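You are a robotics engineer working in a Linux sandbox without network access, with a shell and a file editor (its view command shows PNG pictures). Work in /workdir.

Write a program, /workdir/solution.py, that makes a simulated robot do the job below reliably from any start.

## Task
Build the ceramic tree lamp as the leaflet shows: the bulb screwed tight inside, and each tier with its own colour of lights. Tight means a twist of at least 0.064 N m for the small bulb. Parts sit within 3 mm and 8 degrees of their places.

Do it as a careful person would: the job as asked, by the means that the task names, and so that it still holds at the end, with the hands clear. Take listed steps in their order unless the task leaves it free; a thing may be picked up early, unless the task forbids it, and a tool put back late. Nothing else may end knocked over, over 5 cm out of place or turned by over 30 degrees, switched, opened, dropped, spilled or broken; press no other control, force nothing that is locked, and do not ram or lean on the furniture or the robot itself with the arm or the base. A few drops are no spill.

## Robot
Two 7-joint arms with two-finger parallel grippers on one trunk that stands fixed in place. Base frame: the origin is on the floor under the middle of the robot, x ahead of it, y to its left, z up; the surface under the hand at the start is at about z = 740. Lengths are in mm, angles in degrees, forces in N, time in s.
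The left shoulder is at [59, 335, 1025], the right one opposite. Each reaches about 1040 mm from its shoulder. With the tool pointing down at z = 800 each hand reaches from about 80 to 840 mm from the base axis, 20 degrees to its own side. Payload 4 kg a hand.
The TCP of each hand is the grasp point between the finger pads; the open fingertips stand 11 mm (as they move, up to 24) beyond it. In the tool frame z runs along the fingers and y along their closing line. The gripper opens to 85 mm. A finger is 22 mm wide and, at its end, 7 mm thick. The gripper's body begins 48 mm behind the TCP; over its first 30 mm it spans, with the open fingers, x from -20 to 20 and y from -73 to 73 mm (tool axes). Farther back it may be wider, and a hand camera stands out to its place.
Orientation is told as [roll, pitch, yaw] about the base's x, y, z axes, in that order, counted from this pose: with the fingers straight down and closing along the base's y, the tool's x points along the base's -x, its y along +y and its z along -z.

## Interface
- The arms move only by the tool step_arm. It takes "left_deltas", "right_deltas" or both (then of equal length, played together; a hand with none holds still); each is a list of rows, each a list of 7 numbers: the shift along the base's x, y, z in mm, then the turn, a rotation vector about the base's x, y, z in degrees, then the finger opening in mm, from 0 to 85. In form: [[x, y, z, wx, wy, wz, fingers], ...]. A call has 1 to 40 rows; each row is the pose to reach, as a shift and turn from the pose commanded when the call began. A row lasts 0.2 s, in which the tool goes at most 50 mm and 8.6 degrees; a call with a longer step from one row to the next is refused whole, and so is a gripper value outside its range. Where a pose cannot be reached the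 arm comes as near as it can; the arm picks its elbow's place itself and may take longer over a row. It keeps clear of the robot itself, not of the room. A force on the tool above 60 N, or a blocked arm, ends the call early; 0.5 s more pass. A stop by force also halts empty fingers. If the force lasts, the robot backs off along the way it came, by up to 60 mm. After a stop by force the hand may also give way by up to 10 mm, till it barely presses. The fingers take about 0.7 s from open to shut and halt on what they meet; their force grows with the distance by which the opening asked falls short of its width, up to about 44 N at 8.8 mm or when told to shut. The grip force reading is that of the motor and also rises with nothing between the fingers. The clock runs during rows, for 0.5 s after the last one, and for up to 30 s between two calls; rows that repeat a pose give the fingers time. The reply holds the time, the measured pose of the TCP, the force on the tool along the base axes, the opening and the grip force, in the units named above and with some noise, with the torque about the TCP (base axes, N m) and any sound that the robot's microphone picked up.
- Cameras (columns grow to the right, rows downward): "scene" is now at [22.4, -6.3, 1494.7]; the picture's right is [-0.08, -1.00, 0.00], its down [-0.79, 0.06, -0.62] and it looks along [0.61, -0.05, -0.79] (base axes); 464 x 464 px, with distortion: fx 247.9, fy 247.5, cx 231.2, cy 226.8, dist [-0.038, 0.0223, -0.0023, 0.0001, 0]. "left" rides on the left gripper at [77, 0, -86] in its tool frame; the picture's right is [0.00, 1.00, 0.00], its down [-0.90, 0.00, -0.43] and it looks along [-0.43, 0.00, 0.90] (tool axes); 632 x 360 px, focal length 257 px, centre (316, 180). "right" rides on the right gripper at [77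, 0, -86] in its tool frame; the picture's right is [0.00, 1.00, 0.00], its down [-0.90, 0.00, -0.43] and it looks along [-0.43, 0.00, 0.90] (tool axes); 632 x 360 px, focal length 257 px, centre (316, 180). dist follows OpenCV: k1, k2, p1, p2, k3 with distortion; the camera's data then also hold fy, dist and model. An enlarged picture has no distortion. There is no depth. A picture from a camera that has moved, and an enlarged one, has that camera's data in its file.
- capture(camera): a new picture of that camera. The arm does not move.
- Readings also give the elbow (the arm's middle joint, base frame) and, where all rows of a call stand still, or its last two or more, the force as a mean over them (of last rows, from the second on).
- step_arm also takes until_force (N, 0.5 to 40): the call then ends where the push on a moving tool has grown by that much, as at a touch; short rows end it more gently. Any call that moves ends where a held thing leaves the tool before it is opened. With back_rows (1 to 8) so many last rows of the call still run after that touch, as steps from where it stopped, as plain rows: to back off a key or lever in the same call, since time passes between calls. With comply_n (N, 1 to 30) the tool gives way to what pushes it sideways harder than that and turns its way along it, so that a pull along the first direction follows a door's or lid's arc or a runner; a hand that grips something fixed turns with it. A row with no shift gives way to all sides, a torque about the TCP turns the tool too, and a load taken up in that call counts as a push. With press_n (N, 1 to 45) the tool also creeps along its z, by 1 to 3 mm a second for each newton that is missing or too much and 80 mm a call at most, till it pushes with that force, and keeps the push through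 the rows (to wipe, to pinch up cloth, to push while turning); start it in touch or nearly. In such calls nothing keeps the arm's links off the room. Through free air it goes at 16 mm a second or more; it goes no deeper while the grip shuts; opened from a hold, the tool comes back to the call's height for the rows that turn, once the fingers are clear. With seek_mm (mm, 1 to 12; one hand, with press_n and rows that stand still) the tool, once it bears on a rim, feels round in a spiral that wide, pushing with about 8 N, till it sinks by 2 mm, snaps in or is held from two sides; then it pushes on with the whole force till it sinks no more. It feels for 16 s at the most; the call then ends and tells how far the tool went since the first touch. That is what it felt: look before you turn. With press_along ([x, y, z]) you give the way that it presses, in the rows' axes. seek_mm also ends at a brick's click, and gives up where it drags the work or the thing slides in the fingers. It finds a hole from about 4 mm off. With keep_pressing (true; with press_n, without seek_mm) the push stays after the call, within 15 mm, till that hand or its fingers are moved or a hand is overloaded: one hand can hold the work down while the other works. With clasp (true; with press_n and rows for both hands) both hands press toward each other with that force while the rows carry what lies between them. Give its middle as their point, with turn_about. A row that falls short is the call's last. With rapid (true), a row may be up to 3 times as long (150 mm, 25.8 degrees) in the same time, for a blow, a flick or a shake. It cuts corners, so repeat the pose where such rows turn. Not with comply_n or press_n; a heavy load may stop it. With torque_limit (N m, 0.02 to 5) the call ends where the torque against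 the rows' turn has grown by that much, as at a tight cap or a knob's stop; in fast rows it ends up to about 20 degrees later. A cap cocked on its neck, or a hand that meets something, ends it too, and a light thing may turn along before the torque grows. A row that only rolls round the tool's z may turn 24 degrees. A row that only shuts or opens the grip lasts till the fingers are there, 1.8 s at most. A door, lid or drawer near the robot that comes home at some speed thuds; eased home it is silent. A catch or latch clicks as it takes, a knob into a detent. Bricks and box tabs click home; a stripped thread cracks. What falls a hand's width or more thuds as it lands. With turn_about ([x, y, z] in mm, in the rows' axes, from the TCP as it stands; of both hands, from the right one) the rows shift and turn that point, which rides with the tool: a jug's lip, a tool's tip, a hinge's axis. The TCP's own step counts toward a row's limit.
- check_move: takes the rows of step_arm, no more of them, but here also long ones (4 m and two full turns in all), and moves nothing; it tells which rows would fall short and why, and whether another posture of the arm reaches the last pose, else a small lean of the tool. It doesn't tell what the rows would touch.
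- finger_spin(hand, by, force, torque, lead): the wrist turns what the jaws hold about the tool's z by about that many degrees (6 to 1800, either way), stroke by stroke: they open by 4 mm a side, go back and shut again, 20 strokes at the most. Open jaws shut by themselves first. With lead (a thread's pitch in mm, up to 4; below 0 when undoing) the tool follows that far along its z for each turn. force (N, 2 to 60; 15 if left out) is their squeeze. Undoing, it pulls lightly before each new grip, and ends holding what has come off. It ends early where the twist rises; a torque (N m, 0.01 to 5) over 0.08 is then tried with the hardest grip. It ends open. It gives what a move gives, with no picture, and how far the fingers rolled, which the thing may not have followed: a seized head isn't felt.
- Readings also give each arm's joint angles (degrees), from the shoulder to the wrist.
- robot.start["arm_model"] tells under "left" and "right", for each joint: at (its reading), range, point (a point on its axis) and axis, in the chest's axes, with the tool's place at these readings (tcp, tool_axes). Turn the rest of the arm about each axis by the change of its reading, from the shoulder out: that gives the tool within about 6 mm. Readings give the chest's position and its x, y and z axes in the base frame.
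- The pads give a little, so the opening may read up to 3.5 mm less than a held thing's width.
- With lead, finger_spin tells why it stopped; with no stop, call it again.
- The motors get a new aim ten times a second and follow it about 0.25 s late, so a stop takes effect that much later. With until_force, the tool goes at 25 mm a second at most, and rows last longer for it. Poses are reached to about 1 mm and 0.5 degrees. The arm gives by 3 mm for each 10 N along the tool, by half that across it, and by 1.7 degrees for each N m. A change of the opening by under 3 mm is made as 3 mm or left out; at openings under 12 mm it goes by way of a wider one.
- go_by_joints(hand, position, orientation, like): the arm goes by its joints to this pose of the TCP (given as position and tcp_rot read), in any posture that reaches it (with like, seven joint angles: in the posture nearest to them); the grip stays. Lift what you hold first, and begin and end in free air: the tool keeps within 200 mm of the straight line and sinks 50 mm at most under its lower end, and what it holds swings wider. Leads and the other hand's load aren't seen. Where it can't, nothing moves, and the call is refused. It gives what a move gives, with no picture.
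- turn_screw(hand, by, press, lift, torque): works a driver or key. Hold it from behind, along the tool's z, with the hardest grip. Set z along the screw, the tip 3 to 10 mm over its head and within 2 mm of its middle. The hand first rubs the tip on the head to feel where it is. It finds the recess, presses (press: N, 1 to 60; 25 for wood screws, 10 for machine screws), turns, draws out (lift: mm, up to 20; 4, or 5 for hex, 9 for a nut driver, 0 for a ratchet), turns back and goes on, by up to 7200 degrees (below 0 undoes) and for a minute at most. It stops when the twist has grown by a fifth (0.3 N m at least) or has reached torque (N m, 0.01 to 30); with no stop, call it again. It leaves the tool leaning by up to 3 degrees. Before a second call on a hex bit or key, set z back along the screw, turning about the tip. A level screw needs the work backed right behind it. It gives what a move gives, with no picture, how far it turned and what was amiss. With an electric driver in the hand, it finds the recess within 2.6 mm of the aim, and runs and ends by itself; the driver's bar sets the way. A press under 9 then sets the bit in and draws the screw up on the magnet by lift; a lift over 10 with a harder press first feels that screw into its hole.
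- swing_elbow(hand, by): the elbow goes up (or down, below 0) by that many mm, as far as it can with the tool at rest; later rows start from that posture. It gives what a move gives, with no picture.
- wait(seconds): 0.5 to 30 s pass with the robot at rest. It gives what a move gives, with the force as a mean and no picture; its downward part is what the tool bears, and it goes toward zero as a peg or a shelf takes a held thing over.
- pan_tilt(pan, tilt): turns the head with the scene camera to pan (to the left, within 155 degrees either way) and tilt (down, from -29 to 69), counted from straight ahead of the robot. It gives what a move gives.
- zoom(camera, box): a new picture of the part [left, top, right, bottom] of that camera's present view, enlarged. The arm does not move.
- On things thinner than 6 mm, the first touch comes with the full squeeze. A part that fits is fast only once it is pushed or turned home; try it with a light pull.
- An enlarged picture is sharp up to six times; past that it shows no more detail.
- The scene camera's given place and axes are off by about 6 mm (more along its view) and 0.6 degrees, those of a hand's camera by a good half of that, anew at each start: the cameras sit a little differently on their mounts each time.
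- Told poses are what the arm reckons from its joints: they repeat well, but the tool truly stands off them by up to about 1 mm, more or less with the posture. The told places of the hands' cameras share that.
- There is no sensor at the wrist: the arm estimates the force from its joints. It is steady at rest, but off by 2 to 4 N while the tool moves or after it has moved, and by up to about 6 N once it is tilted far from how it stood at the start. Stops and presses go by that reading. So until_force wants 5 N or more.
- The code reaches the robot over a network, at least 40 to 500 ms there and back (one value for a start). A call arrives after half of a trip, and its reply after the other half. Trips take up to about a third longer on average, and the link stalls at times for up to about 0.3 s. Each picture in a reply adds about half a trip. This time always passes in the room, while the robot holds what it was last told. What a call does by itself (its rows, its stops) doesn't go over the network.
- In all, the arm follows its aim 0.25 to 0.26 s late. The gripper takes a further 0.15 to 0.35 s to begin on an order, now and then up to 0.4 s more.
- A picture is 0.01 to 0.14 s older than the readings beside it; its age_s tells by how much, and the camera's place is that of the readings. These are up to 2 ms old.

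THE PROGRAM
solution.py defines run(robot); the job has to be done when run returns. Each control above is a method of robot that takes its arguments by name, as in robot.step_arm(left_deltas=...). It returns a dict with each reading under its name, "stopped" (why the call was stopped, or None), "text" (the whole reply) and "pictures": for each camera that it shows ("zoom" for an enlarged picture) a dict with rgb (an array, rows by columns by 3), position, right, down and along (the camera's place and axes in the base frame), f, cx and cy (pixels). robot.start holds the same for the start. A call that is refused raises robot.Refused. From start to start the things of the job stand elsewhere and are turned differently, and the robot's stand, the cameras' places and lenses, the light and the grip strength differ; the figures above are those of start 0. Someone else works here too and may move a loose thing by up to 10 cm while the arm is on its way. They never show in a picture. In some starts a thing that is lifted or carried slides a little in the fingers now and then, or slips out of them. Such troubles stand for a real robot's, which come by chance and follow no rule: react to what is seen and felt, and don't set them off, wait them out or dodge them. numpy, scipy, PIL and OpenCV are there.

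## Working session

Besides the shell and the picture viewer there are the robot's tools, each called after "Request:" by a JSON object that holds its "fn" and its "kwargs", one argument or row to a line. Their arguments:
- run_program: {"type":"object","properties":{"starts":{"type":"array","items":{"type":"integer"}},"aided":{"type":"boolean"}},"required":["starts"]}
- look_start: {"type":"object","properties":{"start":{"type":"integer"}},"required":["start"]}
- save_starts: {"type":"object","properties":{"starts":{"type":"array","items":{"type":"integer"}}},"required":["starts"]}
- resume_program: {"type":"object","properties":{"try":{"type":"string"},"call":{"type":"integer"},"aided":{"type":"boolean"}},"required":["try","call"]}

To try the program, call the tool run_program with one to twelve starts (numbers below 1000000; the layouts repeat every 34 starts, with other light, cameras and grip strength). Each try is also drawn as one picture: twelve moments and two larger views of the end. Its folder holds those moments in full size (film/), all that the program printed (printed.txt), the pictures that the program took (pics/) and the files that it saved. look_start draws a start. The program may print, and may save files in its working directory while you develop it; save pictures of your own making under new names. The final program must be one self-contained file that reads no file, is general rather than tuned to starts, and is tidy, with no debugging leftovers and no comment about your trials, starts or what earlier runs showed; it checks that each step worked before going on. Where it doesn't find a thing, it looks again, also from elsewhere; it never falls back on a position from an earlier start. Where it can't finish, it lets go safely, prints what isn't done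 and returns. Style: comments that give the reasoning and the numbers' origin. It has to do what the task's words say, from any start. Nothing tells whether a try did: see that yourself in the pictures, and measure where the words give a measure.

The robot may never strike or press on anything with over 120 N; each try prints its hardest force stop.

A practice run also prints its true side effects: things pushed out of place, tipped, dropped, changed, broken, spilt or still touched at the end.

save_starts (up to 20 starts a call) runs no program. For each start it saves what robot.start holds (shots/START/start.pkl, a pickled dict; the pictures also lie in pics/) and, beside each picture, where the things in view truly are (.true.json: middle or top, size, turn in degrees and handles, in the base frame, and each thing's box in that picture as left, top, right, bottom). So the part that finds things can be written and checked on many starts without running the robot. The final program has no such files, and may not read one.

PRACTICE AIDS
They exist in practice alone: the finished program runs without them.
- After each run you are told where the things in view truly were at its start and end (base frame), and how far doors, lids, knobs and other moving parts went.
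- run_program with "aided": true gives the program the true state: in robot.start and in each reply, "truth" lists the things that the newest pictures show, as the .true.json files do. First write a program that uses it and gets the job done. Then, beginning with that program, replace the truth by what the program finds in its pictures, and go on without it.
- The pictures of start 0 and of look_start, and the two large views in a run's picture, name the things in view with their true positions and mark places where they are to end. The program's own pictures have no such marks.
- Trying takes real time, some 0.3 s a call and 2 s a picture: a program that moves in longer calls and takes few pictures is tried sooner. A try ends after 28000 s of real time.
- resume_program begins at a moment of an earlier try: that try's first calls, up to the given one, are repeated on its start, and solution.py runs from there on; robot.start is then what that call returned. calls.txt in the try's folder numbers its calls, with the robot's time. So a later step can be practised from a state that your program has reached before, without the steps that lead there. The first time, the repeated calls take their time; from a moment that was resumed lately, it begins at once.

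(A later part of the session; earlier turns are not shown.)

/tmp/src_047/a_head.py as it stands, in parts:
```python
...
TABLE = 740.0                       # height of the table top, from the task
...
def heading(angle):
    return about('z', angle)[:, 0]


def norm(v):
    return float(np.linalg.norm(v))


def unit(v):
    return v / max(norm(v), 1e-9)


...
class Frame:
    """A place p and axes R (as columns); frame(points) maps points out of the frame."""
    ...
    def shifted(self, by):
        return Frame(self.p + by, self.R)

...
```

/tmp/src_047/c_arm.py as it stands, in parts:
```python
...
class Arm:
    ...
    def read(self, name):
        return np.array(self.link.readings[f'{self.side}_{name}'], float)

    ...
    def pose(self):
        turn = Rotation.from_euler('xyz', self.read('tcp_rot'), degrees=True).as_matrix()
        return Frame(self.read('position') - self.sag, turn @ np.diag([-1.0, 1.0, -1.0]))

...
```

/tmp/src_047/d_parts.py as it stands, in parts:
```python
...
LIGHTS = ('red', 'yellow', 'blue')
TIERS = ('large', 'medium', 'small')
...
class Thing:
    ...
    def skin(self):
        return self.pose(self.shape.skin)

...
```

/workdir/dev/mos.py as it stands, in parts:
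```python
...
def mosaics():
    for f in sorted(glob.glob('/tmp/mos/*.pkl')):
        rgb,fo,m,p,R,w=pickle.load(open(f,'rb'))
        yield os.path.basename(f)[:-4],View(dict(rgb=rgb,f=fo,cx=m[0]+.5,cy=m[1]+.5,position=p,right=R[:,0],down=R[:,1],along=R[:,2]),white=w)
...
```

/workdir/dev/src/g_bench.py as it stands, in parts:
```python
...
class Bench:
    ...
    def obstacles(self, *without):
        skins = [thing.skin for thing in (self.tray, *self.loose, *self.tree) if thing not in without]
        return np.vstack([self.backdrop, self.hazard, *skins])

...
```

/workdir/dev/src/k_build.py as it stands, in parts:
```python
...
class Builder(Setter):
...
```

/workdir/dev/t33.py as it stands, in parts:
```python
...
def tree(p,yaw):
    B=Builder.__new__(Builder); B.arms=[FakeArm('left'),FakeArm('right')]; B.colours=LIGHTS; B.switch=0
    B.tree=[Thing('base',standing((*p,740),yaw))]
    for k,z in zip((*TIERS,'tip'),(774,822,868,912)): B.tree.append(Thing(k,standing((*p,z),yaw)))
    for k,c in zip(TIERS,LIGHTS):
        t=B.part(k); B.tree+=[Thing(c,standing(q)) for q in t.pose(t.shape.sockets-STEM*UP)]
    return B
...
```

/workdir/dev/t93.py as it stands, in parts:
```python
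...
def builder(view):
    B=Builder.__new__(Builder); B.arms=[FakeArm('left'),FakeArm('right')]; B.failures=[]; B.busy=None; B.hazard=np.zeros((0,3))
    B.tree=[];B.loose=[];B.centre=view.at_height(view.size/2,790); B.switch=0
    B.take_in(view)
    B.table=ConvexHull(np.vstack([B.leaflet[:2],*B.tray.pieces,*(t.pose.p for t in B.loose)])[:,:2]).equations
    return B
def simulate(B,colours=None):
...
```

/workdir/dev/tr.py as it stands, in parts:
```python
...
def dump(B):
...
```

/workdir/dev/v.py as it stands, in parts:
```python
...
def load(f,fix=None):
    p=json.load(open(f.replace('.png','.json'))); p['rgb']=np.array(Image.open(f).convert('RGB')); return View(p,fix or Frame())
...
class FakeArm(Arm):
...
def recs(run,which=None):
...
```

```bash
cd /workdir; cat dev/t94.py; echo ----; cat dev/t93.py; echo ----; cat dev/v.py; echo; cat dev/src/d_parts.py | sed -n 1,126p
```

```text
from t93 import *
import re
last={}
for f in sorted(glob.glob('/tmp/mos/*.pkl')):
    n=os.path.basename(f)[:-4]; last[int(n.split('start')[1])%34]=n
k=int(sys.argv[1]); want={n for l,n in last.items() if l%2==k}
if k==0: print(sorted(last))
for run,v in mosaics():
    if run in want:
        t0=time.time(); B=builder(v); print(run,int(run.split('start')[1])%34,len(B.loose),simulate(B),round(time.time()-t0),flush=True)
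----
from mos import *
import v as V, time
V.say=lambda *a:None
def builder(view):
    B=Builder.__new__(Builder); B.arms=[FakeArm('left'),FakeArm('right')]; B.failures=[]; B.busy=None; B.hazard=np.zeros((0,3))
    B.tree=[];B.loose=[];B.centre=view.at_height(view.size/2,790); B.switch=0
    B.take_in(view)
    B.table=ConvexHull(np.vstack([B.leaflet[:2],*B.tray.pieces,*(t.pose.p for t in B.loose)])[:,:2]).equations
    return B
def simulate(B,colours=None):
    if colours: B.colours=colours
    out=[]
    b=[t for t in B.loose if t.kind=='base'][0]; B.loose.remove(b); B.tree.append(b)
    for kind in B.steps_left():
        seat=B.seat_for(kind); things=[t for t in B.loose if t.kind==kind]
        if not things: out.append(f'{kind}:unseen'); B.tree.append(Thing(kind,seat.poses[0])); continue
        if kind=='bulb': B.loose.remove(things[0]); B.tree.append(Thing(kind,seat.poses[0].shifted(-7*UP))); continue
        best=None
        for t in sorted(things,key=lambda t:norm(t.middle-seat.poses[0].p)):
            best=plan_move(B.arms,B.fee,t,seat,B.obstacles(t),best.cost if best else math.inf) or best
        if best is None:
            so=next(filter(None,(B.plan_stopover(t,seat,math.inf) for t in things)),None)
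            out.append(f'{kind}:{"stop%.1f"%so[0].cost if so else "NONE"}@{things[0].pose.p.round()}'); t=so[0].thing if so else things[0]; goal=seat.poses[0]
        else:
            t=best.thing; hand=t.pose.inverse()*best.grasp; pts=B.obstacles(t); B.busy=best.arm
            goal=min(seat.poses,key=lambda g:placing_cost(best.arm,kind,g*hand,best.width,g,seat,pts))
            if best.cost>7: out.append(f'{kind}:{best.cost:.1f}')
        B.loose.remove(t); B.tree.append(Thing(kind,goal))
    return out
if __name__=='__main__':
    for run,v in mosaics():
        if sys.argv[1] in run:
            t0=time.time(); B=builder(v); print(run,B.colours,len(B.loose),simulate(B),round(time.time()-t0),flush=True)
            if '444' in run: print(simulate(builder(v),('blue','yellow','red')))
----
import sys,pickle,json,glob; sys.path.insert(0,'/workdir/dev')
from PIL import Image
for _f in sorted(glob.glob('/workdir/dev/src/*.py')): exec(compile(open(_f).read(),_f,'exec'))
np.set_printoptions(precision=2,suppress=True,linewidth=200)
def load(f,fix=None):
    p=json.load(open(f.replace('.png','.json'))); p['rgb']=np.array(Image.open(f).convert('RGB')); return View(p,fix or Frame())
def show(ims,cols=3,w=None,out='/workdir/dev/z.png'):
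    a=[]
    for x in ims:
        x=np.asarray(x)
        if x.dtype!=np.uint8: x=(np.clip(x,0,1)*255).astype(np.uint8) if x.max()<=1.5 else np.clip(x,0,255).astype(np.uint8)
        x=Image.fromarray(x).convert('RGB')
        a.append(x.resize((w,int(x.height*w/x.width)),Image.LANCZOS) if w else x)
    w=max(x.width for x in a); h=max(x.height for x in a); W=Image.new('RGB',(w*min(cols,len(a)),h*((len(a)+cols-1)//cols)))
    for i,x in enumerate(a): W.paste(x,((i%cols)*w,(i//cols)*h))
    W.save(out)
def overlay(v,pieces,im=None,col=(255,0,255)):
    im=v.rgb.copy() if im is None else im
    for pc in pieces: cv2.polylines(im,[cv2.convexHull((v.project(pc)*16).astype(np.int32))],True,col,1,cv2.LINE_AA,4)
    return im
def offline(view,white=None):
    B=Bench.__new__(Bench); B.loose=[];B.tree=[];B.arms=[]; B.centre=view.at_height(view.size/2,790); view.white=white_of(view.rgb) if white is None else white; B.take_in_fixtures(view); return B
class FakeArm(Arm):
    def __init__(s,side):
        s.side=side; s.sign=1 if side=='left' else -1; s.shoulder=np.array([59.,335*s.sign,1025]); s.fix=Frame(); s.grip=40; s.load=None; s.white=1
def offline(view,white=None):
    B=Worker.__new__(Worker); B.loose=[];B.tree=[];B.arms=[FakeArm('left'),FakeArm('right')]; B.busy=None; B.centre=view.at_height(view.size/2,790); view.white=white_of(view.rgb) if white is None else white; B.take_in_fixtures(view); B.survey(view)
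    B.table=ConvexHull(np.vstack([B.leaflet[:2],*B.tray.pieces,*(t.pose.p for t in B.loose)])[:,:2]).equations; return B
def dplan(p):
    if p is None: return 'NONE'
    pl=p.goal*(p.thing.pose.inverse()*p.grasp); a=attitude(p.grasp); b=attitude(pl); return f"{p.thing.kind[:3]}:{p.arm.side[0]}{p.cost:.1f} w{p.width:.0f}+{p.spread:.0f} t{wrap(a[0]-p.arm.outward(p.grasp.p)):.0f} l{a[1]:.0f} > t{wrap(b[0]-p.arm.outward(pl.p)):.0f} l{b[1]:.0f}"
def layout(s):
    d=pickle.load(open(f'/workdir/dev/lay{s}.pkl','rb')); B=Worker.__new__(Worker); B.tree=[]; B.arms=[FakeArm('left'),FakeArm('right')]; B.busy=None
    B.loose=[Thing(k,Frame(p,R)) for k,p,R in d['loose']]; B.tray=Thing('tray',Frame(*d['tray'])); B.leaflet,B.backdrop,B.table,B.centre=d['leaflet'],d['backdrop'],d['table'],d['centre']; return B
def records(run):
    for d in pickle.load(open(f'/workdir/runs/{run}/data.pkl','rb')):
        v=View(d['view'],Frame(*d['fix']),d['white']); v.tag=d['tag']; v.hand=Frame(*d['hand']); v.opening=d['opening']
        v.load=d['load'] and Thing(d['load'][0],Frame(*d['load'][1:])); v.held=v.load and Thing(v.load.kind,v.hand*v.load.pose); v.tree=[Thing(k,Frame(p,R)) for k,p,R in d['tree']]
        v.paint(v.hidden,v.hand(box_corners(hand_boxes(round(v.opening))[:8])),1,wider=0.012*v.f)
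        yield v
def crop(v,im,pts,size=(200,300)):
    uv=v.project(pts); m=(uv.min(0)+uv.max(0))/2; s=size[1]/np.ptp(uv[:,1])
    return cv2.warpAffine(im,np.array([[s,0,size[0]/2-s*m[0]],[0,s,size[1]/2-s*m[1]]]),size)
def unpack(t): return t and Thing(t[0],Frame(t[1],t[2]))
def recs(run,which=None):
    D=pickle.load(open(f'/workdir/runs/{run}/recs.pkl','rb'))
    for d in D['recs']:
        if which is not None and d['n'] not in which and d['tag'] not in which: continue
        v=View(dict(d['view'],rgb=np.array(Image.open(f"/workdir/runs/{run}/rec/{d['n']}.jpg"))),white=d['white']); v.camera=Frame(*d['camera'])
        v.n,v.tag,v.info,v.opening,v.side,v.run=d['n'],d['tag'],d['info'],d['opening'],d['side'],run
        v.things=[unpack(t) for t in d['things']]; v.load=unpack(d['load'])
        B=Builder.__new__(Builder); B.arms=[FakeArm('left'),FakeArm('right')]; B.failures=[]; B.busy=None; B.hazard=np.zeros((0,3))
        B.tree,B.loose,B.tray=[unpack(t) for t in d['tree']],[unpack(t) for t in d['loose']],unpack(d['tray'])
        for k in ('leaflet','backdrop','table','centre','colours','switch'): setattr(B,k,D[k])
        v.B=B
        if d['hand']:
            v.hand=Frame(*d['hand']); v.paint(v.hidden,v.hand(box_corners(hand_boxes(round(v.opening))[:8])),1,wider=0.012*v.f)
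            v.arm=B.busy=B.arms[d['side']=='right']; v.arm.aim=v.hand; v.arm.load=v.load; v.arm.grip=0 if v.load else v.opening; v.arm.fix=(v.hand*CAMERA).inverse()*v.camera
        yield v
def rec(*a): pass
def say(*a): print(*a)
def drawn(v,things=None):
    im=overlay(v,[p for t in (v.things if things is None else things) for p in t.pieces if (t.middle-v.camera.p)@v.camera.R[:,2]>40])
    cv2.putText(im,f'{v.run} #{v.n} {v.tag}',(4,16),0,.55,(255,255,255),2); cv2.putText(im,f'{v.run} #{v.n} {v.tag}',(4,16),0,.55,(0,0,0)); return im
def pic(f):
    p=json.load(open(f.replace('.png','.json'))); p['rgb']=np.array(Image.open(f).convert('RGB')); return p
def mosaic(run,nth=0):
    fs=sorted(glob.glob(f'/workdir/runs/{run}/pics/*.png')); i=[k for k,f in enumerate(fs) if f.endswith('scene.png')][1+nth]
    tiles=[pic(f) for f in fs[i+1:i+10]]; first,width=tiles[0],len(tiles[0]['rgb']); margin=int(.9*width)
    large=View(dict(first,rgb=np.zeros((width+2*margin,)*2+(3,),np.uint8),cx=first['cx']+margin,cy=first['cy']+margin),white=white_of(pic(fs[2])['rgb']))
    for tile in map(View,tiles[::-1]):
        ratio=large.f/tile.f; cv2.warpAffine(tile.rgb,np.c_[ratio*np.eye(2),large.middle-ratio*tile.middle],tuple(large.size),large.rgb,borderMode=cv2.BORDER_TRANSPARENT)
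    return large


# ---------------------------------------------------------------- the parts
# All sizes were measured on the parts, in pictures of the hand cameras.  A part's frame has its
# origin at the middle of its foot and z along its axis.

def lathe(*profile, x=0.0, y=0.0):
    """A round, convex piece from (height, radius) pairs."""
    return np.vstack([circle(radius, z, 20, x, y) for z, radius in profile])


def block(x0, x1, y0, y1, z0, z1):
    return np.array(list(itertools.product((x0, x1), (y0, y1), (z0, z1))), float)


def skin_of(pieces, spacing):
    """Points on the faces of convex pieces, about `spacing` apart."""
    points = []
    for piece in pieces:
        for corners in piece[ConvexHull(piece).simplices]:
            count = math.ceil(cdist(corners, corners).max() / spacing * 1.5)
            shares = np.array([(i, j, count - i - j) for i in range(count + 1) for j in range(count + 1 - i)])
            points.append(shares @ corners / count)
    points = np.vstack([*pieces, *points])
    return points[np.unique(np.round(points / spacing), axis=0, return_index=True)[1]]


class Shape:
    """A part's colour and convex pieces.  It is held where it is `width` wide, at the height `grip`
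    on its axis, with the fingertips one of `depths` beyond that point, from any of so many `sides`.
    `fallen` is how it is turned when it lies on its side; `holes` of that `bore` show from above."""

    fallen = holes = None

    def __init__(self, colour, pieces, **measures):
        self.colour, self.pieces = colour, pieces
        corners = np.vstack(pieces)
        self.height, self.radius = corners[:, 2].max(), np.hypot(*corners[:, :2].T).max()
        self.skin = skin_of(pieces, 3.5 if self.radius < 50 else 5)
        self.__dict__.update(measures)


def tier(skirt, waist, shoulder, collar, sockets, socket_yaw):
    """A tier from its outline's (height, radius) pairs.  The next part rests on the shoulder, round
    the square collar, which is 12 high.  The sockets' tops are at the (height, radius) given."""
    half, (rim, out) = collar / 2, sockets
    sockets = np.array([out * heading(socket_yaw + 90 * i) + rim * UP for i in range(4)])
    pieces = [lathe((0, skirt), (5, skirt), waist), lathe(waist, shoulder),
              block(-half, half, -half, half, shoulder[0], shoulder[0] + 12)]
    pieces += [lathe((5, 7.5), (rim, 7.5), x=x, y=y) for x, y, _ in sockets]
    return Shape('green', pieces, shoulder=shoulder[0], sockets=sockets, holes=sockets - CHAMFER * UP, bore=HOLE,
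                 width=collar, grip=shoulder[0] + 9, depths=(7, 5, 3), sides=4)


def star_point(angle):
    """One of the star's five points, with its bevel; the star's middle is 34 above its foot."""
    flat = np.array([r * heading(angle + a)[:2] for r, a in ((0, 0), (10.5, -36), (20.7, 0), (10.5, 36))])
    return np.array([(x, y * side, 34 + z) for size, y in ((1, 4.6), (0.91, 5.8)) for z, x in size * flat for side in (-1, 1)])


STEM = 11.0                         # length of the stems of the lights and of the star
HOLE = Bore(2.8)                    # the holes for them in the tiers,
TRAY_HOLE = Bore(3.0)               # in the tray,
CAP_HOLE = Bore(4.0, cap=8.2)       # and in the tip's white cap
SOCKET = Bore(10.0)                 # the bulb's socket
CHAMFER = 1.2                       # in a tier, such a hole's dark part begins this far below the rim
LIGHTS = ('red', 'yellow', 'blue')
TIERS = ('large', 'medium', 'small')
SHAPES = {
    'base': Shape('white', [lathe((0, 61), (20, 60.5), (34, 46)), block(-23, 23, -23, 23, 34, 46)], shoulder=34.0),
    'large': tier(76, (20, 52), (48, 34), 40, (20, 70), 0),
    'medium': tier(61, (20, 40), (46, 27), 31, (20.3, 52), 45),
    'small': tier(43, (19, 25), (44, 18), 20, (20.2, 36), 0),
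    'tip': Shape('green', [lathe((0, 26.5), (3, 26.5), (31, 9.3)), lathe((31, 9), (42, 8.2))],
                 holes=np.array([42 * UP]), bore=CAP_HOLE, width=18.0, grip=37, depths=(6, 4), sides=8),
    'star': Shape('yellow', [lathe((0, 2.3), (1, 2.5), (STEM, 2.5)), lathe((STEM, 5.7), (24, 5.7))]
                  + [star_point(72 * i) for i in range(5)], width=12.0, grip=34, depths=(8, 4), sides=2,
                  fallen=about('x', 90)),
    'bulb': Shape('white', [lathe((0, 3.3), (3, 6.3), (16.7, 6.3)),
                            lathe((16.7, 6.8), (24, 10.9), (45.5, 10.9), (56.4, 6.2), (59, 0.5))],
                  width=21.6, grip=35, depths=(8, 6, 4, 2), sides=24, fallen=about('y', -90)),
    **{colour: Shape(colour, [lathe((0, 2.3), (1, 2.5), (STEM, 2.5)),
                              lathe((10.5, 6.2), (20, 6.6), (24, 5.8), (29, 4.3), (33, 2.6), (37, 0.6))],
                     width=12.4, grip=19, depths=(5.5, 3.5, 2), sides=24, fallen=about('y', -90))
       for colour in LIGHTS},
    # The wooden tray has its origin in its top face, amid the twelve holes, and x towards the star.
    'tray': Shape(None, [block(-185, 185, -44, 44, -18, 0)]),
}
TRAY_TOP = TABLE + 18
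TRAY_HOLES = np.array([(43.0 * (i - 2.5), y, 0) for i in range(6) for y in (-21.5, 21.5)])
TRAY_BULB_HOLE = np.array([-158.0, 0, 0])
TRAY_STAR_HOLE = np.array([162.0, 0, 0])
STOCK = {kind: 4 if kind in LIGHTS else 1 for kind in SHAPES if kind != 'tray'}


class Thing:
    def __init__(self, kind, pose):
        self.kind, self.shape, self.pose = kind, SHAPES[kind], pose

    def __str__(self):
        return self.kind + (' light' if self.kind in LIGHTS else ' tier' if self.kind in TIERS else '')

    @property
    def lying(self):
        return self.shape.fallen is not None and self.pose.tilt > 20

    @property
    def aslant(self):
        """Whether it is a tier or the tip that leans on something."""
        return self.shape.fallen is None and self.pose.tilt > 2

    @property
    def middle(self):
        return self.pose(UP * self.shape.height / 2)

    @property
    def pieces(self):
        return [self.pose(piece) for piece in self.shape.pieces]

    @property
    def skin(self):
        return self.pose(self.shape.skin)

    @property
    def surroundings(self):
        """Points that frame the thing with some room to spare."""
        return np.vstack([self.skin + offset for offset in 8 * np.vstack([np.eye(3), -np.eye(3)])])
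```

```bash
cd /workdir/dev; ls /tmp/mos | wc -l; cat mos.py; cat > t100.py <<'EOF'
# cache one layout per number
from t93 import *
last={}
for f in sorted(glob.glob('/tmp/mos/*.pkl')):
    n=os.path.basename(f)[:-4]; last[int(n.split('start')[1])%34]=n
want=set(last.values()); L={}
for run,v in mosaics():
    if run in want:
        B=builder(v); l=int(run.split('start')[1])%34
        L[l]=dict(loose=[(t.kind,t.pose.p,t.pose.R) for t in B.loose],tray=(B.tray.pose.p,B.tray.pose.R),leaflet=B.leaflet,backdrop=B.backdrop,table=B.table,centre=B.centre,colours=B.colours)
        print(l,len(B.loose),end='; ',flush=True)
pickle.dump(L,open('L34.pkl','wb'))
EOF
time python3 t100.py
```

```text
112
from v import *
import os
def mosaics():
    for f in sorted(glob.glob('/tmp/mos/*.pkl')):
        rgb,fo,m,p,R,w=pickle.load(open(f,'rb'))
        yield os.path.basename(f)[:-4],View(dict(rgb=rgb,f=fo,cx=m[0]+.5,cy=m[1]+.5,position=p,right=R[:,0],down=R[:,1],along=R[:,2]),white=w)
def dims(c):
    a,u=c[1]-c[0],c[3]-c[0]
    return np.array([norm(a),norm(c[2]-c[3]),norm(u),norm(c[2]-c[1]),angle_between(a,u)-90,angle_between(u,UP)])
4 19; 5 19; 6 19; 7 19; 8 19; 9 19; 10 19; 11 19; 12 19; 13 19; 14 19; 15 19; 16 19; 17 19; 18 19; 19 19; 20 19; 21 19; 22 19; 23 19; 24 19; 25 19; 26 19; 27 19; 28 19; 29 19; 30 19; 31 19; 32 19; 33 19; 0 19; 1 19; 2 19; 3 19; 
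real	3m42.382s
user	3m44.118s
sys	0m4.483s
```

```bash
cd /workdir/dev; cat > t101.py <<'EOF'
from t93 import *
L=pickle.load(open('L34.pkl','rb'))
def lay(l):
    d=L[l]; B=Builder.__new__(Builder); B.arms=[FakeArm('left'),FakeArm('right')]; B.failures=[]; B.busy=None; B.hazard=np.zeros((0,3)); B.tree=[]; B.switch=0
    B.loose=[Thing(k,Frame(p,R)) for k,p,R in d['loose']]; B.tray=Thing('tray',Frame(*d['tray']))
    for k in ('leaflet','backdrop','table','centre','colours'): setattr(B,k,d[k])
    return B
def shove(B,thing,rng,margin=5):
    pts=B.obstacles(thing); pts=pts[pts[:,2]<TABLE+thing.shape.height]; tree=KDTree(pts[:,:2])
    for _ in range(300):
        s=rng.uniform(40,100)*heading(rng.uniform(0,360)); p=thing.pose.p+s
        if tree.query(p[:2])[0]>thing.shape.radius+margin and (B.table[:,:2]@p[:2]+B.table[:,2]).max()<-10:
            thing.pose=thing.pose.shifted(s); return s
def front(B,p):
    a,b=B.leaflet[:2]; u=unit(b-a); return abs(np.cross(u,p-a)[2])
if __name__=='__main__':
  k=int(sys.argv[1])
  for rep in range(2):
    for l in range(k,34,2):
        B=lay(l); rng=np.random.default_rng(100*rep+l); b=[t for t in B.loose if t.kind=='base'][0]; f0=front(B,b.pose.p); s=shove(B,b,rng)
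        if s is None: print(l,'no room'); continue
        t0=time.time(); print(rep,l,s.round()[:2],'front',round(f0),round(front(B,b.pose.p)),simulate(B),round(time.time()-t0),flush=True)
EOF
(timeout 560 python3 t101.py 0 > /tmp/a0.txt 2>&1 &  timeout 560 python3 t101.py 1 > /tmp/a1.txt 2>&1; wait); cat /tmp/a0.txt /tmp/a1.txt | cut -c1-220
```

```text
0 0 [42.  4.] front 157 131 ['red:7.4', 'yellow:13.3', 'blue:17.5', 'blue:NONE@[588.  23. 747.]'] 59
0 2 [24. 59.] front 167 191 [] 31
0 4 [ 16. -64.] front 125 68 [] 36
0 6 [ 25. -35.] front 164 121 ['blue:14.7', 'blue:NONE@[ 781. -135.  740.]'] 41
0 8 [59. -5.] front 173 128 ['yellow:stop1.1@[ 204. -237.  740.]'] 35
0 10 [ 44. -68.] front 173 93 ['blue:NONE@[ 696. -123.  740.]'] 48
0 12 [ 52. -18.] front 156 107 [] 41
0 14 [21. 47.] front 145 164 ['yellow:stop5.6@[877. 135. 740.]', 'blue:16.5', 'blue:NONE@[506. -76. 747.]'] 75
0 16 [-26.  37.] front 103 148 ['blue:19.2', 'blue:NONE@[ 553. -186.  740.]'] 64
0 18 [-13. -63.] front 147 112 ['blue:NONE@[ 545. -275.  740.]'] 50
0 20 [46. -4.] front 111 75 [] 44
0 22 [-33.  60.] front 168 201 ['yellow:10.5', 'blue:7.5'] 28
0 1 [ 46. -15.] front 118 75 ['yellow:7.8', 'blue:NONE@[765. 110. 740.]', 'blue:NONE@[699. 128. 740.]'] 106
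0 3 [ 4. 45.] front 137 166 ['yellow:NONE@[637. -43. 740.]', 'blue:10.2', 'blue:stop2.2@[699. 140. 740.]'] 67
0 5 [43. -0.] front 176 145 ['yellow:7.2'] 29
0 7 [ 17. -36.] front 170 132 ['red:NONE@[ 795. -333.  740.]', 'blue:stop1.8@[737.  37. 740.]'] 32
0 9 [ 20. -35.] front 184 145 ['yellow:7.3'] 34
0 11 [ 44. -21.] front 180 136 ['red:13.1', 'blue:NONE@[594. 210. 740.]'] 47
0 13 [ 42. -15.] front 167 127 ['blue:NONE@[ 754. -262.  740.]'] 44
0 15 [ 67. -10.] front 131 77 ['red:7.9', 'red:21.3', 'yellow:NONE@[522.  90. 740.]', 'blue:NONE@[692. 255. 740.]', 'blue:NONE@[731.  91. 740.]'] 138
0 17 [-50. -42.] front 187 192 [] 28
```

```bash
cd /workdir/dev; cat > t102.py <<'EOF'
from t101 import *
def room(B,p,b):
    d=lambda ts:round(min(norm((t.pose.p-p)[:2]) for t in ts))
    return dict(light=d([t for t in B.loose if t.kind in LIGHTS]),tier=round(min(norm((t.pose.p-p)[:2])-t.shape.radius for t in B.loose if t.kind in TIERS)),tray=round(cdist([p[:2]],B.tray.skin[:,:2]).min()),leaf=round(front(B,p)))
R=[]
for l in range(34):
    B=lay(l); b=[t for t in B.loose if t.kind=='base'][0]; R.append(room(B,b.pose.p,b))
for k in R[0]: print(k,sorted(r[k] for r in R))
B=lay(482%34); print(room(B,np.array([680,-173,740.]),None))
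for v in recs('057_start475',['base']): print(v.B.tree[0].pose.p, room(v.B,v.B.tree[0].pose.p,None))
EOF
python3 t102.py; cd ..; grep -h "Trying again" runs/0[3-5]*/log.txt runs/04[127]*/printed.txt 2>/dev/null | sed 's/red \|blue \|yellow //' | sort | uniq -c | sort -rn | head -40
```

```text
light [89, 91, 92, 93, 98, 100, 102, 102, 102, 102, 103, 106, 106, 106, 108, 110, 113, 114, 115, 117, 119, 119, 121, 122, 124, 128, 132, 136, 139, 143, 143, 146, 156, 159]
tier [88, 89, 90, 92, 94, 97, 98, 100, 101, 103, 105, 105, 105, 106, 108, 110, 113, 113, 116, 116, 117, 118, 120, 121, 123, 123, 124, 126, 127, 129, 130, 133, 145, 165]
tray [83, 87, 88, 89, 90, 90, 92, 92, 94, 94, 97, 98, 98, 99, 99, 99, 100, 100, 100, 101, 101, 107, 107, 110, 116, 125, 125, 131, 134, 148, 153, 156, 160, 169]
leaf [93, 103, 108, 111, 118, 125, 131, 137, 139, 145, 147, 156, 157, 158, 160, 164, 166, 167, 167, 168, 168, 170, 170, 171, 173, 173, 173, 175, 176, 180, 182, 184, 187, 187]
{'light': 108, 'tier': 68, 'tray': 174, 'leaf': 90}
[668.87 -80.94 740.  ] {'light': 142, 'tier': 115, 'tray': 159, 'leaf': 107}
[ 635.61 -149.98  740.  ] {'light': 147, 'tier': 84, 'tray': 184, 'leaf': 81}
[ 635.79 -148.65  740.  ] {'light': 146, 'tier': 85, 'tray': 184, 'leaf': 82}
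[ 635.85 -147.5   740.  ] {'light': 146, 'tier': 85, 'tray': 183, 'leaf': 83}
     70 Trying again: no hand can bring the light to its place.
     35 Trying again: no light is in sight.
     23 Trying again: the small tier is not where it was.
     23 Trying again: the bulb is not where it was.
     21 Trying again: no hand can bring the large tier to its place.
     19 Trying again: the large tier has slipped out.
     19 Trying again: something has been moved near the light.
     16 Trying again: the medium tier is not where it was.
     15 Trying again: the light has slipped out.
     15 Trying again: the grip on the bulb has to be chosen anew.
     14 Trying again: the base is not where it was.
     12 Trying again: the medium tier has slipped out.
     12 Trying again: the hole for the bulb is not where it was.
     10 Trying again: the light is not in its place.
      9 Trying again: the light is not where it was.
      9 Trying again: the grip on the small tier has to be chosen anew.
      8 Trying again: the small tier has slipped out.
      8 Trying again: the right hand finds no place to look from.
      8 Trying again: no hand can bring the small tier to its place.
      7 Trying again: the light does not go home.
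      7 Trying again: no hand can bring the medium tier to its place.
      6 Trying again: the tip does not go home.
      6 Trying again: the bulb has slipped out.
      6 Trying again: no small tier is in sight.
      5 Trying again: the right arm stopped: out of reach.
      5 Trying again: the grip on the medium tier has to be chosen anew.
      5 Trying again: no hand can bring the tip to its place.
      4 Trying again: there is no place to set the bulb down.
      4 Trying again: the large tier met something on its way down.
      4 Trying again: the grip on the light has to be chosen anew.
      4 Trying again: the grip on the large tier has to be chosen anew.
      4 Trying again: the bulb does not go home.
      4 Trying again: something has been moved near the small tier.
      4 Trying again: fake.
      4 Trying again: a light has come out of the lamp.
      3 Trying again: the large tier is not where it was.
      3 Trying again: the grip on the star has to be chosen anew.
      3 Trying again: something has been moved near the bulb.
      2 Trying again: the tip does not sit in its place.
      2 Trying again: the right arm stopped: stopped in row 3 (right hand): the arm was blocked; the commanded pose is now the measuone.
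```

```bash
cd /workdir; grep -l -E "the base is not where|hole for the bulb is not|large tier met something" runs/0[2-5]*/log.txt runs/04[127]*/printed.txt 2>/dev/null | cut -d/ -f2 | tr '\n' ' '; echo; for f in runs/0[3-5]*/log.txt; do python3 - $f <<'EOF'
import sys,re
t=open(sys.argv[1]).read(); P=[list(map(float,m.split())) for m in re.findall(r'#\d+ base \[(.*?)\]',t)]
if len(P)>1:
    d=max(((p[0]-P[0][0])**2+(p[1]-P[0][1])**2)**.5 for p in P)
    if d>8: print(sys.argv[1],round(d))
EOF
done; sed -n 1,223p dev/src/c_arm.py
```

```text
030_start378 030_start384 055_start374 055_start386 055_start388 055_start417 056_start374 056_start386 057_start475 058_start482 047_start490 
runs/030_start375/log.txt 9
runs/031_start396/log.txt 8
runs/038_start424/log.txt 43
runs/057_start475/log.txt 76
runs/058_start482/log.txt 97

# ---------------------------------------------------------------- the arms

UPPER_ARM, FOREARM, HAND_LENGTH = 420.8, 314.4, 309.3       # from robot.start["arm_model"]
# The hand camera in the tool frame, as the task gives it (columns: right, down, along).
CAMERA = Frame([77, 0, -86], np.array([[0, 1, 0], [-0.9028, 0, -0.43], [-0.43, 0, 0.9028]]).T)
PICTURE = (632, 360)
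STANDOFF = 45.0                     # the hand looks at a part from this far back along its fingers


def fingertips(opening):
    """How far the fingertips stand beyond the TCP: 11 when open, 24 when shut (57 mm links)."""
    return math.sqrt(57.2 ** 2 - (opening / 2 - 5.4) ** 2) - 32.5


@functools.cache
def hand_boxes(opening):
    """The hand as boxes in the tool frame, (low corner, high corner) each: from the task's figures and
    from pictures by the other hand.  The first six are the fingers' ends; the pads have round corners."""
    w, tip = opening / 2, fingertips(opening)
    finger = [(-11, 11, w, w + 7.5, tip - 37.5, tip - 2.5), (-8, 8, w, w + 7.5, tip - 6, tip),
              (-7.5, 7.5, w, w + 14, tip - 45, tip - 6), (-20, 20, w, w + 36, -48, tip - 39)]
    boxes = [box for x0, x1, y0, y1, z0, z1 in finger for box in ((x0, x1, y0, y1, z0, z1), (x0, x1, -y1, -y0, z0, z1))]
    boxes += [(-20, 20, -min(73, w + 42), min(73, w + 42), -100, -48),      # body
              (-46, 46, -46, 46, -355, -85),                                # wrist
              (65, 97, -15, 15, -116, -76), (30, 70, -15, 15, -130, -95),   # camera and its bracket
              (35, 85, -47, 47, -200, -126), (-52, -30, -25, 25, -127, -83)]
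    return np.array(boxes, float).reshape(-1, 3, 2).transpose(0, 2, 1)


def box_corners(boxes):
    return np.array([block(*box.T.ravel()) for box in boxes])


class Link:
    """The robot, with its newest readings."""

    def __init__(self, robot):
        self.robot = robot
        self.readings = dict(robot.start)

    def call(self, control, **arguments):
        try:
            reply = getattr(self.robot, control)(**arguments)
        except self.robot.Refused as refusal:
            raise Trouble(f'{control} was refused: {refusal}') from refusal
        self.readings.update(reply)
        return reply


class Arm:
    def __init__(self, link, side):
        self.link, self.side = link, side
        self.sign = 1 if side == 'left' else -1
        self.shoulder = np.array([59.0, 335.0 * self.sign, 1025.0])
        self.sag = np.zeros(3)              # told place less true place; see calibrate()
        self.aim = self.pose                # rows count from the commanded pose
        self.grip = 85.0
        self.focal = link.robot.start['pictures'][side]['f']
        self.fix = Frame()                  # true camera in the told one; see calibrate()
        self.white = None                   # the camera's colour cast, known once it is calibrated
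        self.load = None                    # the thing in the fingers, with its pose in the tool frame
        self.lift_axes = np.eye(3)          # ahead, left and up, in the tool frame, when that was lifted
        self.lost = None                    # one that has slipped out, where it was last held

    def read(self, name):
        return np.array(self.link.readings[f'{self.side}_{name}'], float)

    @property
    def pose(self):
        turn = Rotation.from_euler('xyz', self.read('tcp_rot'), degrees=True).as_matrix()
        return Frame(self.read('position') - self.sag, turn @ np.diag([-1.0, 1.0, -1.0]))

    @property
    def opening(self):
        return float(self.read('grip_width'))

    @property
    def held(self):
        return Thing(self.load.kind, self.pose * self.load.pose)

    def outward(self, p):
        return bearing(np.asarray(p)[:2] - self.shoulder[:2])

    def elbow_for(self, wrist):
        """The elbow's highest place for this place of the wrist."""
        far, way = norm(wrist - self.shoulder), unit(wrist - self.shoulder)
        along = (UPPER_ARM ** 2 - FOREARM ** 2 + far ** 2) / (2 * far)
        height = math.sqrt(max(UPPER_ARM ** 2 - along ** 2, 1.0))
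        return self.shoulder + along * way + height * unit(UP - way[2] * way)

    def slack(self, pose):
        """How far the pose is, elbow up, from the nearest limit of the arm, in degrees or
        their like; below 0 it is not to be used.  The bounds keep 10 to 20 degrees off the
        joints' ends, and off the straight wrist and the plumb upper arm, where two joints would spin.
        The robot itself stops the wrist some 150 from the other shoulder."""
        wrist = pose.p - HAND_LENGTH * pose.R[:, 2]
        far = norm(wrist - self.shoulder)
        stretch = min(728 - far, (far - 275) / 2, (norm((wrist - self.shoulder)[:2]) - 150) / 2,
                      (norm(wrist - self.shoulder * (1, -1, 1)) - 200) / 2)
        if stretch < 0:
            return stretch
        elbow, out = self.elbow_for(wrist), self.outward(wrist)
        forearm, elbow_axis = unit(wrist - elbow), heading(out + 90)
        wrist_axis = unit(np.cross(forearm, pose.R[:, 2]))
        bend = angle_between(forearm, pose.R[:, 2])
        return min(stretch, 107 - bend, bend - 12, (105 - angle_between(elbow_axis, wrist_axis)) / 2,
                   155 - angle_between(wrist_axis, -pose.R[:, 1]), 2 * (82 - angle_between(elbow - self.shoulder, heading(out))))

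    def between(self, a, b, fineness=1):
        """Poses from a to b, a row (or a part of one) apart.  The camera never swings through the side that
        faces the shoulder, where the last joint has its ends."""
        ends = []
        for pose in (a, b):
            turn, lean, roll = attitude(pose)
            out = self.outward(pose.p - HAND_LENGTH * pose.R[:, 2])
            ends.append(np.r_[pose.p, out + wrap(turn - out), lean, roll])
        step = ends[1] - ends[0]
        count = max(1, math.ceil(fineness * max(norm(step[:3]) / 36, norm(step[3:]) / 7)))
        rows = [ends[0] + step * i / count for i in range(1, count)]
        return [tool_pose(r[:3], *r[3:]) for r in rows] + [b]

    def rows(self, poses):
        return [[*map(float, pose.p - self.aim.p),
                 *map(float, Rotation.from_matrix(pose.R @ self.aim.R.T).as_rotvec(degrees=True)),
                 float(self.grip)] for pose in poses]

    def step(self, poses, **options):
        """One call of step_arm.  Returns why it was stopped, or None."""
        reply = self.link.call('step_arm', **{self.side + '_deltas': self.rows(poses)}, **options)
        pose = self.pose
        on_aim = norm(pose.p - poses[-1].p) < 2.5 or 'out of reach' not in reply['text']
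        self.aim = poses[-1] if on_aim and not reply['stopped'] and 'press_n' not in options else pose
        return reply['stopped'] or (None if on_aim else 'out of reach')

    def follow(self, poses):
        """Runs through the poses in free air, in calls that turn by less than 140 degrees."""
        for first in range(0, len(poses), 18):
            stopped = self.step(poses[first:first + 18])
            if stopped:
                self.rest()
                self.check_grip()
                raise Trouble(f'the {self.side} arm stopped: {stopped}')

    def go(self, pose):
        self.follow(self.between(self.aim, pose))

    def line(self, pose, row):
        """Poses on the straight way to a near pose, `row` mm apart."""
        turn = Rotation.from_matrix(pose.R @ self.aim.R.T).as_rotvec(degrees=True)
        count = min(40, max(1, math.ceil(max(norm(pose.p - self.aim.p) / row, norm(turn) / 5))))
        return [Frame(self.aim.p + (pose.p - self.aim.p) * i / count, turned(turn * i / count) @ self.aim.R)
                for i in range(1, count + 1)]

    def fingers(self, opening):
        self.grip = opening
        self.step([self.aim])

    def check_grip(self):
        if self.load and self.opening < 3.5:        # the thinnest place on any part is 5
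            self.lost, self.load = self.held, None
            raise Trouble(f'the {self.lost} has slipped out')

    def back_off(self):
        self.follow(self.line(self.aim.shifted(-STANDOFF * self.aim.R[:, 2]), 8))

    def rest(self, seconds=0.5):
        self.link.call('wait', seconds=seconds)

    def raise_elbow(self):
        """The arm lets its elbow drift; a low one would sweep the table."""
        pose = self.pose
        sunk = self.elbow_for(pose.p - HAND_LENGTH * pose.R[:, 2])[2] - self.read('elbow')[2]
        if sunk > 60:
            self.link.call('swing_elbow', hand=self.side, by=float(sunk - 15))

    def straighten(self):
        """In free air: undoes a drift of the first and third joint against each other, which would end at their stops."""
        angles = self.read('joint angles')
        if angles[1] < 0 or abs(angles[2]) > 45:
            with contextlib.suppress(Trouble):
                self.link.call('go_by_joints', hand=self.side, position=self.read('position').tolist(),
                               orientation=self.read('tcp_rot').tolist(),
                               like=[-self.sign * self.outward(self.aim.p), 20, 0, 100, 0, 80, 0])
                self.aim = self.pose
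            say('straighten', self.side, angles, self.read('joint angles'))  #D

    def is_tangled(self):
        """Whether a joint is near its end.  A straight elbow only means a long reach."""
        low, high = np.array(self.link.robot.start['arm_model'][self.side]['range']).T
        angles = self.read('joint angles')
        return bool(np.delete(np.minimum(angles - low, high - angles), 3).min() < 5)

    def unwind(self, level):
        """Rises to that level and turns the last joint to the middle of its range."""
        self.step(self.line(self.aim.shifted(UP * max(0, level - self.aim.p[2])), 30))
        turn = -self.sign * self.read('joint angles')[6]
        self.follow([self.aim * Frame(R=about('z', part)) for part in np.linspace(0, turn, 25)[1:]])

    def camera(self, pose=None):
        return (pose or self.pose) * CAMERA * self.fix

    def pose_to_see(self, target, distance, turn, lean):
        """The pose that has the target 15 degrees above the picture's middle, clear of the fingers."""
        R = tool_pose((0, 0, 0), turn, lean).R
        return Frame(target - R @ CAMERA(distance * unit(np.array([0, -0.27, 1.0]))), R)

    def look(self, points=None):
        """A picture, enlarged to these points as far as it stays sharp; without points, the whole view."""
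        box = [0, 0, *PICTURE]
        if points is not None:
            seen = self.camera().inverse()(points)
            uv = self.focal * seen[:, :2] / np.maximum(seen[:, 2:], 1) + np.array(PICTURE) / 2
            low, high = np.clip(uv.min(0), 0, PICTURE), np.clip(uv.max(0), 0, PICTURE)
            half = np.array(PICTURE) / 2 * min(1.0, max(1 / 6, *((high - low) / PICTURE)))
            middle = np.clip((low + high) / 2, half, PICTURE - half)
            box = [int(round(v)) for v in (*(middle - half), *(middle + half))]
        picture = self.link.call('zoom', camera=self.side, box=box)['pictures']['zoom']
        view = View(dict(picture, position=picture['position'] - self.sag), self.fix, 1.0 if self.white is None else self.white)
        fingers = box_corners(hand_boxes(round(self.opening))[:8])
        view.paint(view.hidden, self.pose(fingers), 1, wider=0.012 * view.f)
        return view
```

```bash
cd /workdir; cat dev/src/f_room.py; grep -n "^def \|^class " dev/src/e_find.py dev/src/b_view.py
```

```text
# ---------------------------------------------------------------- keeping clear

SPARE = np.array([0] * 6 + [4] * 2 + [6] * 6)       # kept round the hand's boxes; only the fingertips are known exactly


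def lowest(pose, opening, load=None):
    """The height of the lowest point of the hand with its load."""
    hand = ((hand_boxes(round(opening)) * pose.R[2]).min(1).sum(1) + pose.p[2] - SPARE).min()
    return min(hand, (pose * load.pose)(np.vstack(load.shape.pieces))[:, 2].min()) if load else hand


def clearance(pose, opening, points, enough, load=None):
    """The least gap between the hand, with its load, and the points or the table; `enough` at the most."""
    boxes = hand_boxes(round(opening))
    gaps = [enough, lowest(pose, opening, load) - TABLE]
    x, y, z = local = pose.R.T @ points.T - (pose.p @ pose.R)[:, None]
    for group in (slice(0, 6), slice(6, 9), slice(9, None)):            # small groups have few points near them
        low, high = boxes[group, 0].min(0) - enough - 6, boxes[group, 1].max(0) + enough + 6
        near = local[:, (z > low[2]) & (z < high[2]) & (x > low[0]) & (x < high[0]) & (abs(y) < high[1])].T[:, None]
        if len(near):
            outside = np.maximum(np.maximum(boxes[group, 0] - near, near - boxes[group, 1]), 0)
            gaps.append((np.sqrt((outside ** 2).sum(2).min(0)) - SPARE[group]).min())
    if load:
        held = pose * load.pose
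        x, y, z = held.R.T @ points.T - (held.p @ held.R)[:, None]
        beside, beyond = np.sqrt(x * x + y * y) - load.shape.radius, np.maximum(-z, z - load.shape.height)
        gaps.append(math.sqrt((np.maximum(beside, 0) ** 2 + np.maximum(beyond, 0) ** 2).min()))
    return min(gaps)


def forearm_gap(arm, pose, points):
    """The gap between the forearm, 55 in radius with its joints, and the points."""
    wrist = pose.p - HAND_LENGTH * pose.R[:, 2]
    forearm = arm.elbow_for(wrist) - wrist
    near = points[points[:, 2] > min(wrist[2], wrist[2] + forearm[2]) - 80] - wrist
    along = np.clip(near @ forearm / (forearm @ forearm), 0, 1)
    return np.linalg.norm(near - along[:, None] * forearm, axis=1).min(initial=200) - 55


def is_free(arm, pose, points, gap, slack=0.0):
    """Whether the arm reaches the pose and keeps this gap there, with its fingers and load as they are."""
    return (arm.slack(pose) >= slack and clearance(pose, arm.grip, points, gap, arm.load) >= gap
            and forearm_gap(arm, pose, points) >= 10)


def detour(arm, firsts, lasts, level, free):
    """The stops of a winding way from one of the first poses to one of the last, or None.  From both ends, a tree
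    of branches grows towards random poses above that level, and towards the other tree, till the two meet."""
    def grow(tree, target):
        branch = min(tree, key=lambda branch: norm(branch[-1].p - target.p) + 100 * norm(branch[-1].R - target.R))
        tree.append(branch + list(itertools.takewhile(free, arm.between(branch[-1], target, 3)))[-1:])
        return tree[-1][-1]

    trees, random = [[[pose] for pose in poses] for poses in (firsts, lasts)], np.random.default_rng(0)
    for tree, other in (trees, trees[::-1]) * 300 if firsts and lasts else ():
        near = tree[random.integers(len(tree))][-1]
        place = np.maximum(random.normal(near.p, 70), (-math.inf, -math.inf, level))
        end = grow(tree, tool_pose(place, *random.normal(attitude(near), (40, 12, 0))))
        if grow(other, end) is end:
            stops, needed = trees[0][-1] + trees[1][-1][-2::-1], [0]
            while (i := needed[-1]) < len(stops) - 1:
                needed.append(next(j for j in range(len(stops) - 1, i, -1)
                                   if j == i + 1 or all(map(free, arm.between(stops[i], stops[j], 3)))))
            return [stops[i] for i in needed]
    return None


def route(arm, goal, points):
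    """A free way to the goal: up, across and down.  It is as low and straight as can be, so that a
    thing that slips out has not far to fall; else it bends, passes things more closely, or winds."""
    start = arm.aim
    slack = min(-2, arm.slack(start), arm.slack(goal)) - 3

    def at_level(pose, z):
        return pose.shifted(UP * max(0, z - pose.p[2]))

    def is_open(a, b, gap):
        if norm((a.p - b.p)[:2]) + norm(a.R - b.R) < 1e-6:      # straight up or down, as tight as the end is
            gap = clearance(min(a, b, key=lambda pose: pose.p[2]), arm.grip, points, gap + 2, arm.load) - 2
        return all(is_free(arm, pose, points, gap, slack) for pose in arm.between(a, b, 3))

    def legs(stops):
        return [(a, b) for a, b in itertools.pairwise([start, *stops, goal]) if norm(a.p - b.p) + norm(a.R - b.R) > 1e-6]

    def winding(gap):
        free = functools.partial(is_free, arm, points=points, gap=gap, slack=slack)
        above = [[pose for pose in (at_level(end, max(safe, end.p[2]) + rise) for rise in range(0, 120, 8))
                  if free(pose) and is_open(end, pose, gap)] for end in (start, goal)]
        return detour(arm, *above, safe, free)

    # A loose part, 60 high at the most, may have been moved into the way unseen.
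    safe = max(pose.p[2] + TABLE + 66 - lowest(pose, arm.grip, arm.load) for pose in (start, goal))
    level = max(min(start.p[2], goal.p[2]), safe)
    direct = arm.between(start, goal)
    turn, lean, _ = attitude(direct[(len(direct) - 1) // 2])
    middle = (start.p + goal.p) / 2
    bends = [(0, None)] + [(0.6 * abs(far), tool_pose(middle - far * heading(arm.outward(middle)), turn, np.clip(lean, -10, 25)))
                           for far in (70, -70, 150, -150, 240)]
    ways = [(rise + cost + 30 * (12 - gap), level + rise, bend, gap)
            for rise in range(0, 360, 16) for cost, bend in bends for gap in (12, 7)]
    for _, z, bend, gap in sorted(ways, key=lambda way: way[0]):
        stops = [at_level(pose, z) for pose in (start, bend, goal) if pose]
        if all(is_free(arm, stop, points, gap, slack) for stop in stops) and all(is_open(*leg, gap) for leg in legs(stops)):
            break
    else:
        stops = winding(12) or winding(7)
        say('  detour', stops and [np.r_[s.p, attitude(s)] for s in stops])  #D
        if stops is None:
            raise NoWay(f'the {arm.side} arm has no free way')
    return [pose for a, b in legs(stops) for pose in (*arm.between(a, b), b)][:-1]
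dev/src/e_find.py:7:def find_tray(view, near):
dev/src/e_find.py:17:def find_leaflet(view):
dev/src/e_find.py:54:def read_colours(view, corners):
dev/src/e_find.py:69:def fit_on_level(view, mask, thing):
dev/src/e_find.py:85:def identify(view, mask, uv, kinds, tray):
dev/src/e_find.py:115:def fit_tier(view, kind, near, within):
dev/src/e_find.py:125:def crossings(rays):
dev/src/e_find.py:138:def fit_tier_in_space(views, whites, greens, kind, near):
dev/src/e_find.py:169:def fit_base(view, near, within):
dev/src/e_find.py:178:def turn_of_base(view, near):
dev/src/e_find.py:194:def fit_tip(view, near, within):
dev/src/e_find.py:212:def fit_exactly(view, thing, within):
dev/src/e_find.py:234:def shows_switch(view, side):
dev/src/e_find.py:249:def nudged(thing, axes, x):
dev/src/e_find.py:255:def fit_by_holes(views, thing, axes, spread):
dev/src/e_find.py:269:def fit_by_edges(view, thing, axes, ranges):
dev/src/e_find.py:291:def on_the_rim(view, thing):
dev/src/b_view.py:8:def white_of(rgb):
dev/src/b_view.py:16:class View:
dev/src/b_view.py:102:def plane_grid(frame, half, step):
dev/src/b_view.py:109:def hole_map(view, image, grid, step, radius):
dev/src/b_view.py:123:def dark_spots(view, image, frame, half, radius):
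dev/src/b_view.py:130:def fit_ring(view, frame, radius, dark_inside=True):
dev/src/b_view.py:153:def find_hole(view, frame, bore, within):
dev/src/b_view.py:169:def fit_outline(view, mask, pieces, pose_of, spread):
dev/src/b_view.py:208:def contour(view, pieces, spacing):
dev/src/b_view.py:225:def edge_strength(view, points, normals):
dev/src/b_view.py:234:def find_pattern(view, frame, half, bore, pattern, merit):
dev/src/b_view.py:258:def blobs(mask, least):
dev/src/b_view.py:265:def filled(mask):
```

```bash
cd /workdir; for r in 038_start424 030_start378 030_start384 057_start475; do echo == $r; grep -E "#[0-9]+ base|Trying|put bulb|take bulb|take large|put large|switch" runs/$r/log.txt | head -14 | cut -c1-110; done
```

```text
== 038_start424
   75   #2 base [658.4 -230.9 740.0] -132.16
   75 take bulb right 11.67 [176.6 -32.0 -0.0] [864.9 -6.7 765.6] 59.00 16.00
Trying again: something has been moved near the bulb.
  133   #5 base [626.5 -260.1 740.0] -130.61
  133 take bulb right 10.85 [356.6 32.0 -0.0] [864.9 -6.7 765.6] 59.00 16.00
  178 put bulb [755.5 -227.5 750.9] [45.0 31.8 -0.0]
  194 take bulb right 7.52 [315.0 24.0 -0.0] [724.9 -196.9 769.6] 21.60 16.00
  211 put bulb [626.5 -260.1 777.0] [120.0 -66.2 -0.0]
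  414   #16 base [626.9 -260.1 740.0] -168.61
  423 switch 11.39
  423 take large tier right 2.09 [46.5 16.0 -0.0] [759.9 -71.8 812.2] 40 16.00
  437 put large tier [626.9 -260.1 774.0] [11.5 16.1 0.1]
Trying again: something has been moved near the yellow light.
== 030_start378
  105   #2 base [606.2 -176.2 740.0] -130.48
  105 take bulb right 10.41 [234.1 -16.0 -0.0] [644.9 -67.3 772.5] 21.60 16.00
  138 put bulb [606.2 -176.2 777.0] [299.9 73.9 0.1]
  338   #9 base [606.1 -176.0 740.0] -142.19
  354 switch -52.19
  354 take large tier right 2.82 [52.3 16.0 -0.0] [774.0 -9.9 812.2] 40 16.00
  379 put large tier [606.1 -176.0 774.0] [37.7 16.1 0.1]
Trying again: the large tier has slipped out.
  409 take large tier right 7.06 [15.5 -9.0 -2.0] [593.9 -105.0 913.2] 40 16.00
Trying again: the large tier is not where it was.
  460   #19 base None None
Trying again: the base is not where it was.
  489   #21 base None None
Trying again: the base is not where it was.
== 030_start384
   94   #2 base [576.8 -79.7 740.0] -135.87
   94 take bulb left 7.67 [48.4 -8.0 -0.0] [623.2 252.7 767.2] 21.60 16.00
  117 put bulb [576.8 -79.7 777.0] [255.1 82.2 -0.1]
  318   #9 base [576.9 -78.2 740.0] -151.97
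  323 switch 118.03
  323 take large tier left 2.18 [335.7 8.0 -0.0] [744.1 26.8 812.7] 40 16.00
  344 put large tier [576.9 -78.2 774.0] [298.1 8.3 0.1]
Trying again: the large tier has slipped out.
  372 take large tier left 0.85 [262.7 -20.0 50.5] [378.4 -74.1 927.5] 40 16.00
Trying again: the large tier is not where it was.
  452   #19 base None None
Trying again: the base is not where it was.
  480   #21 base None None
Trying again: the base is not where it was.
== 057_start475
  134   #2 base [669.4 -80.2 740.0] -114.33
  134 take bulb right 5.39 [12.6 0.0 -0.0] [486.6 149.4 769.6] 12.60 16.00
  181 put bulb [526.2 -61.0 750.9] [15.0 0.0 -0.0]
  197 take bulb right 6.73 [15.0 -8.0 -0.0] [562.5 -51.3 769.2] 21.60 16.00
  215 put bulb [669.4 -80.2 777.0] [314.9 81.8 0.3]
Trying again: the hole for the bulb is not where it was.
  241 put bulb [575.9 -3.8 750.9] [299.7 -7.2 0.4]
  281   #15 base [635.8 -148.6 740.0] -115.37
  281 take bulb right 7.25 [300.0 -16.0 -0.0] [596.3 -39.0 770.6] 21.60 16.00
  300 put bulb [635.8 -148.6 777.0] [299.4 74.2 0.3]
  328   #23 base [635.8 -147.5 740.0] -114.38
  489   #24 base [635.4 -146.7 740.0] -123.45
  500 switch -33.45
  500 take large tier left 2.82 [304.9 16.0 -0.0] [785.5 73.7 812.2] 40 16.00
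```

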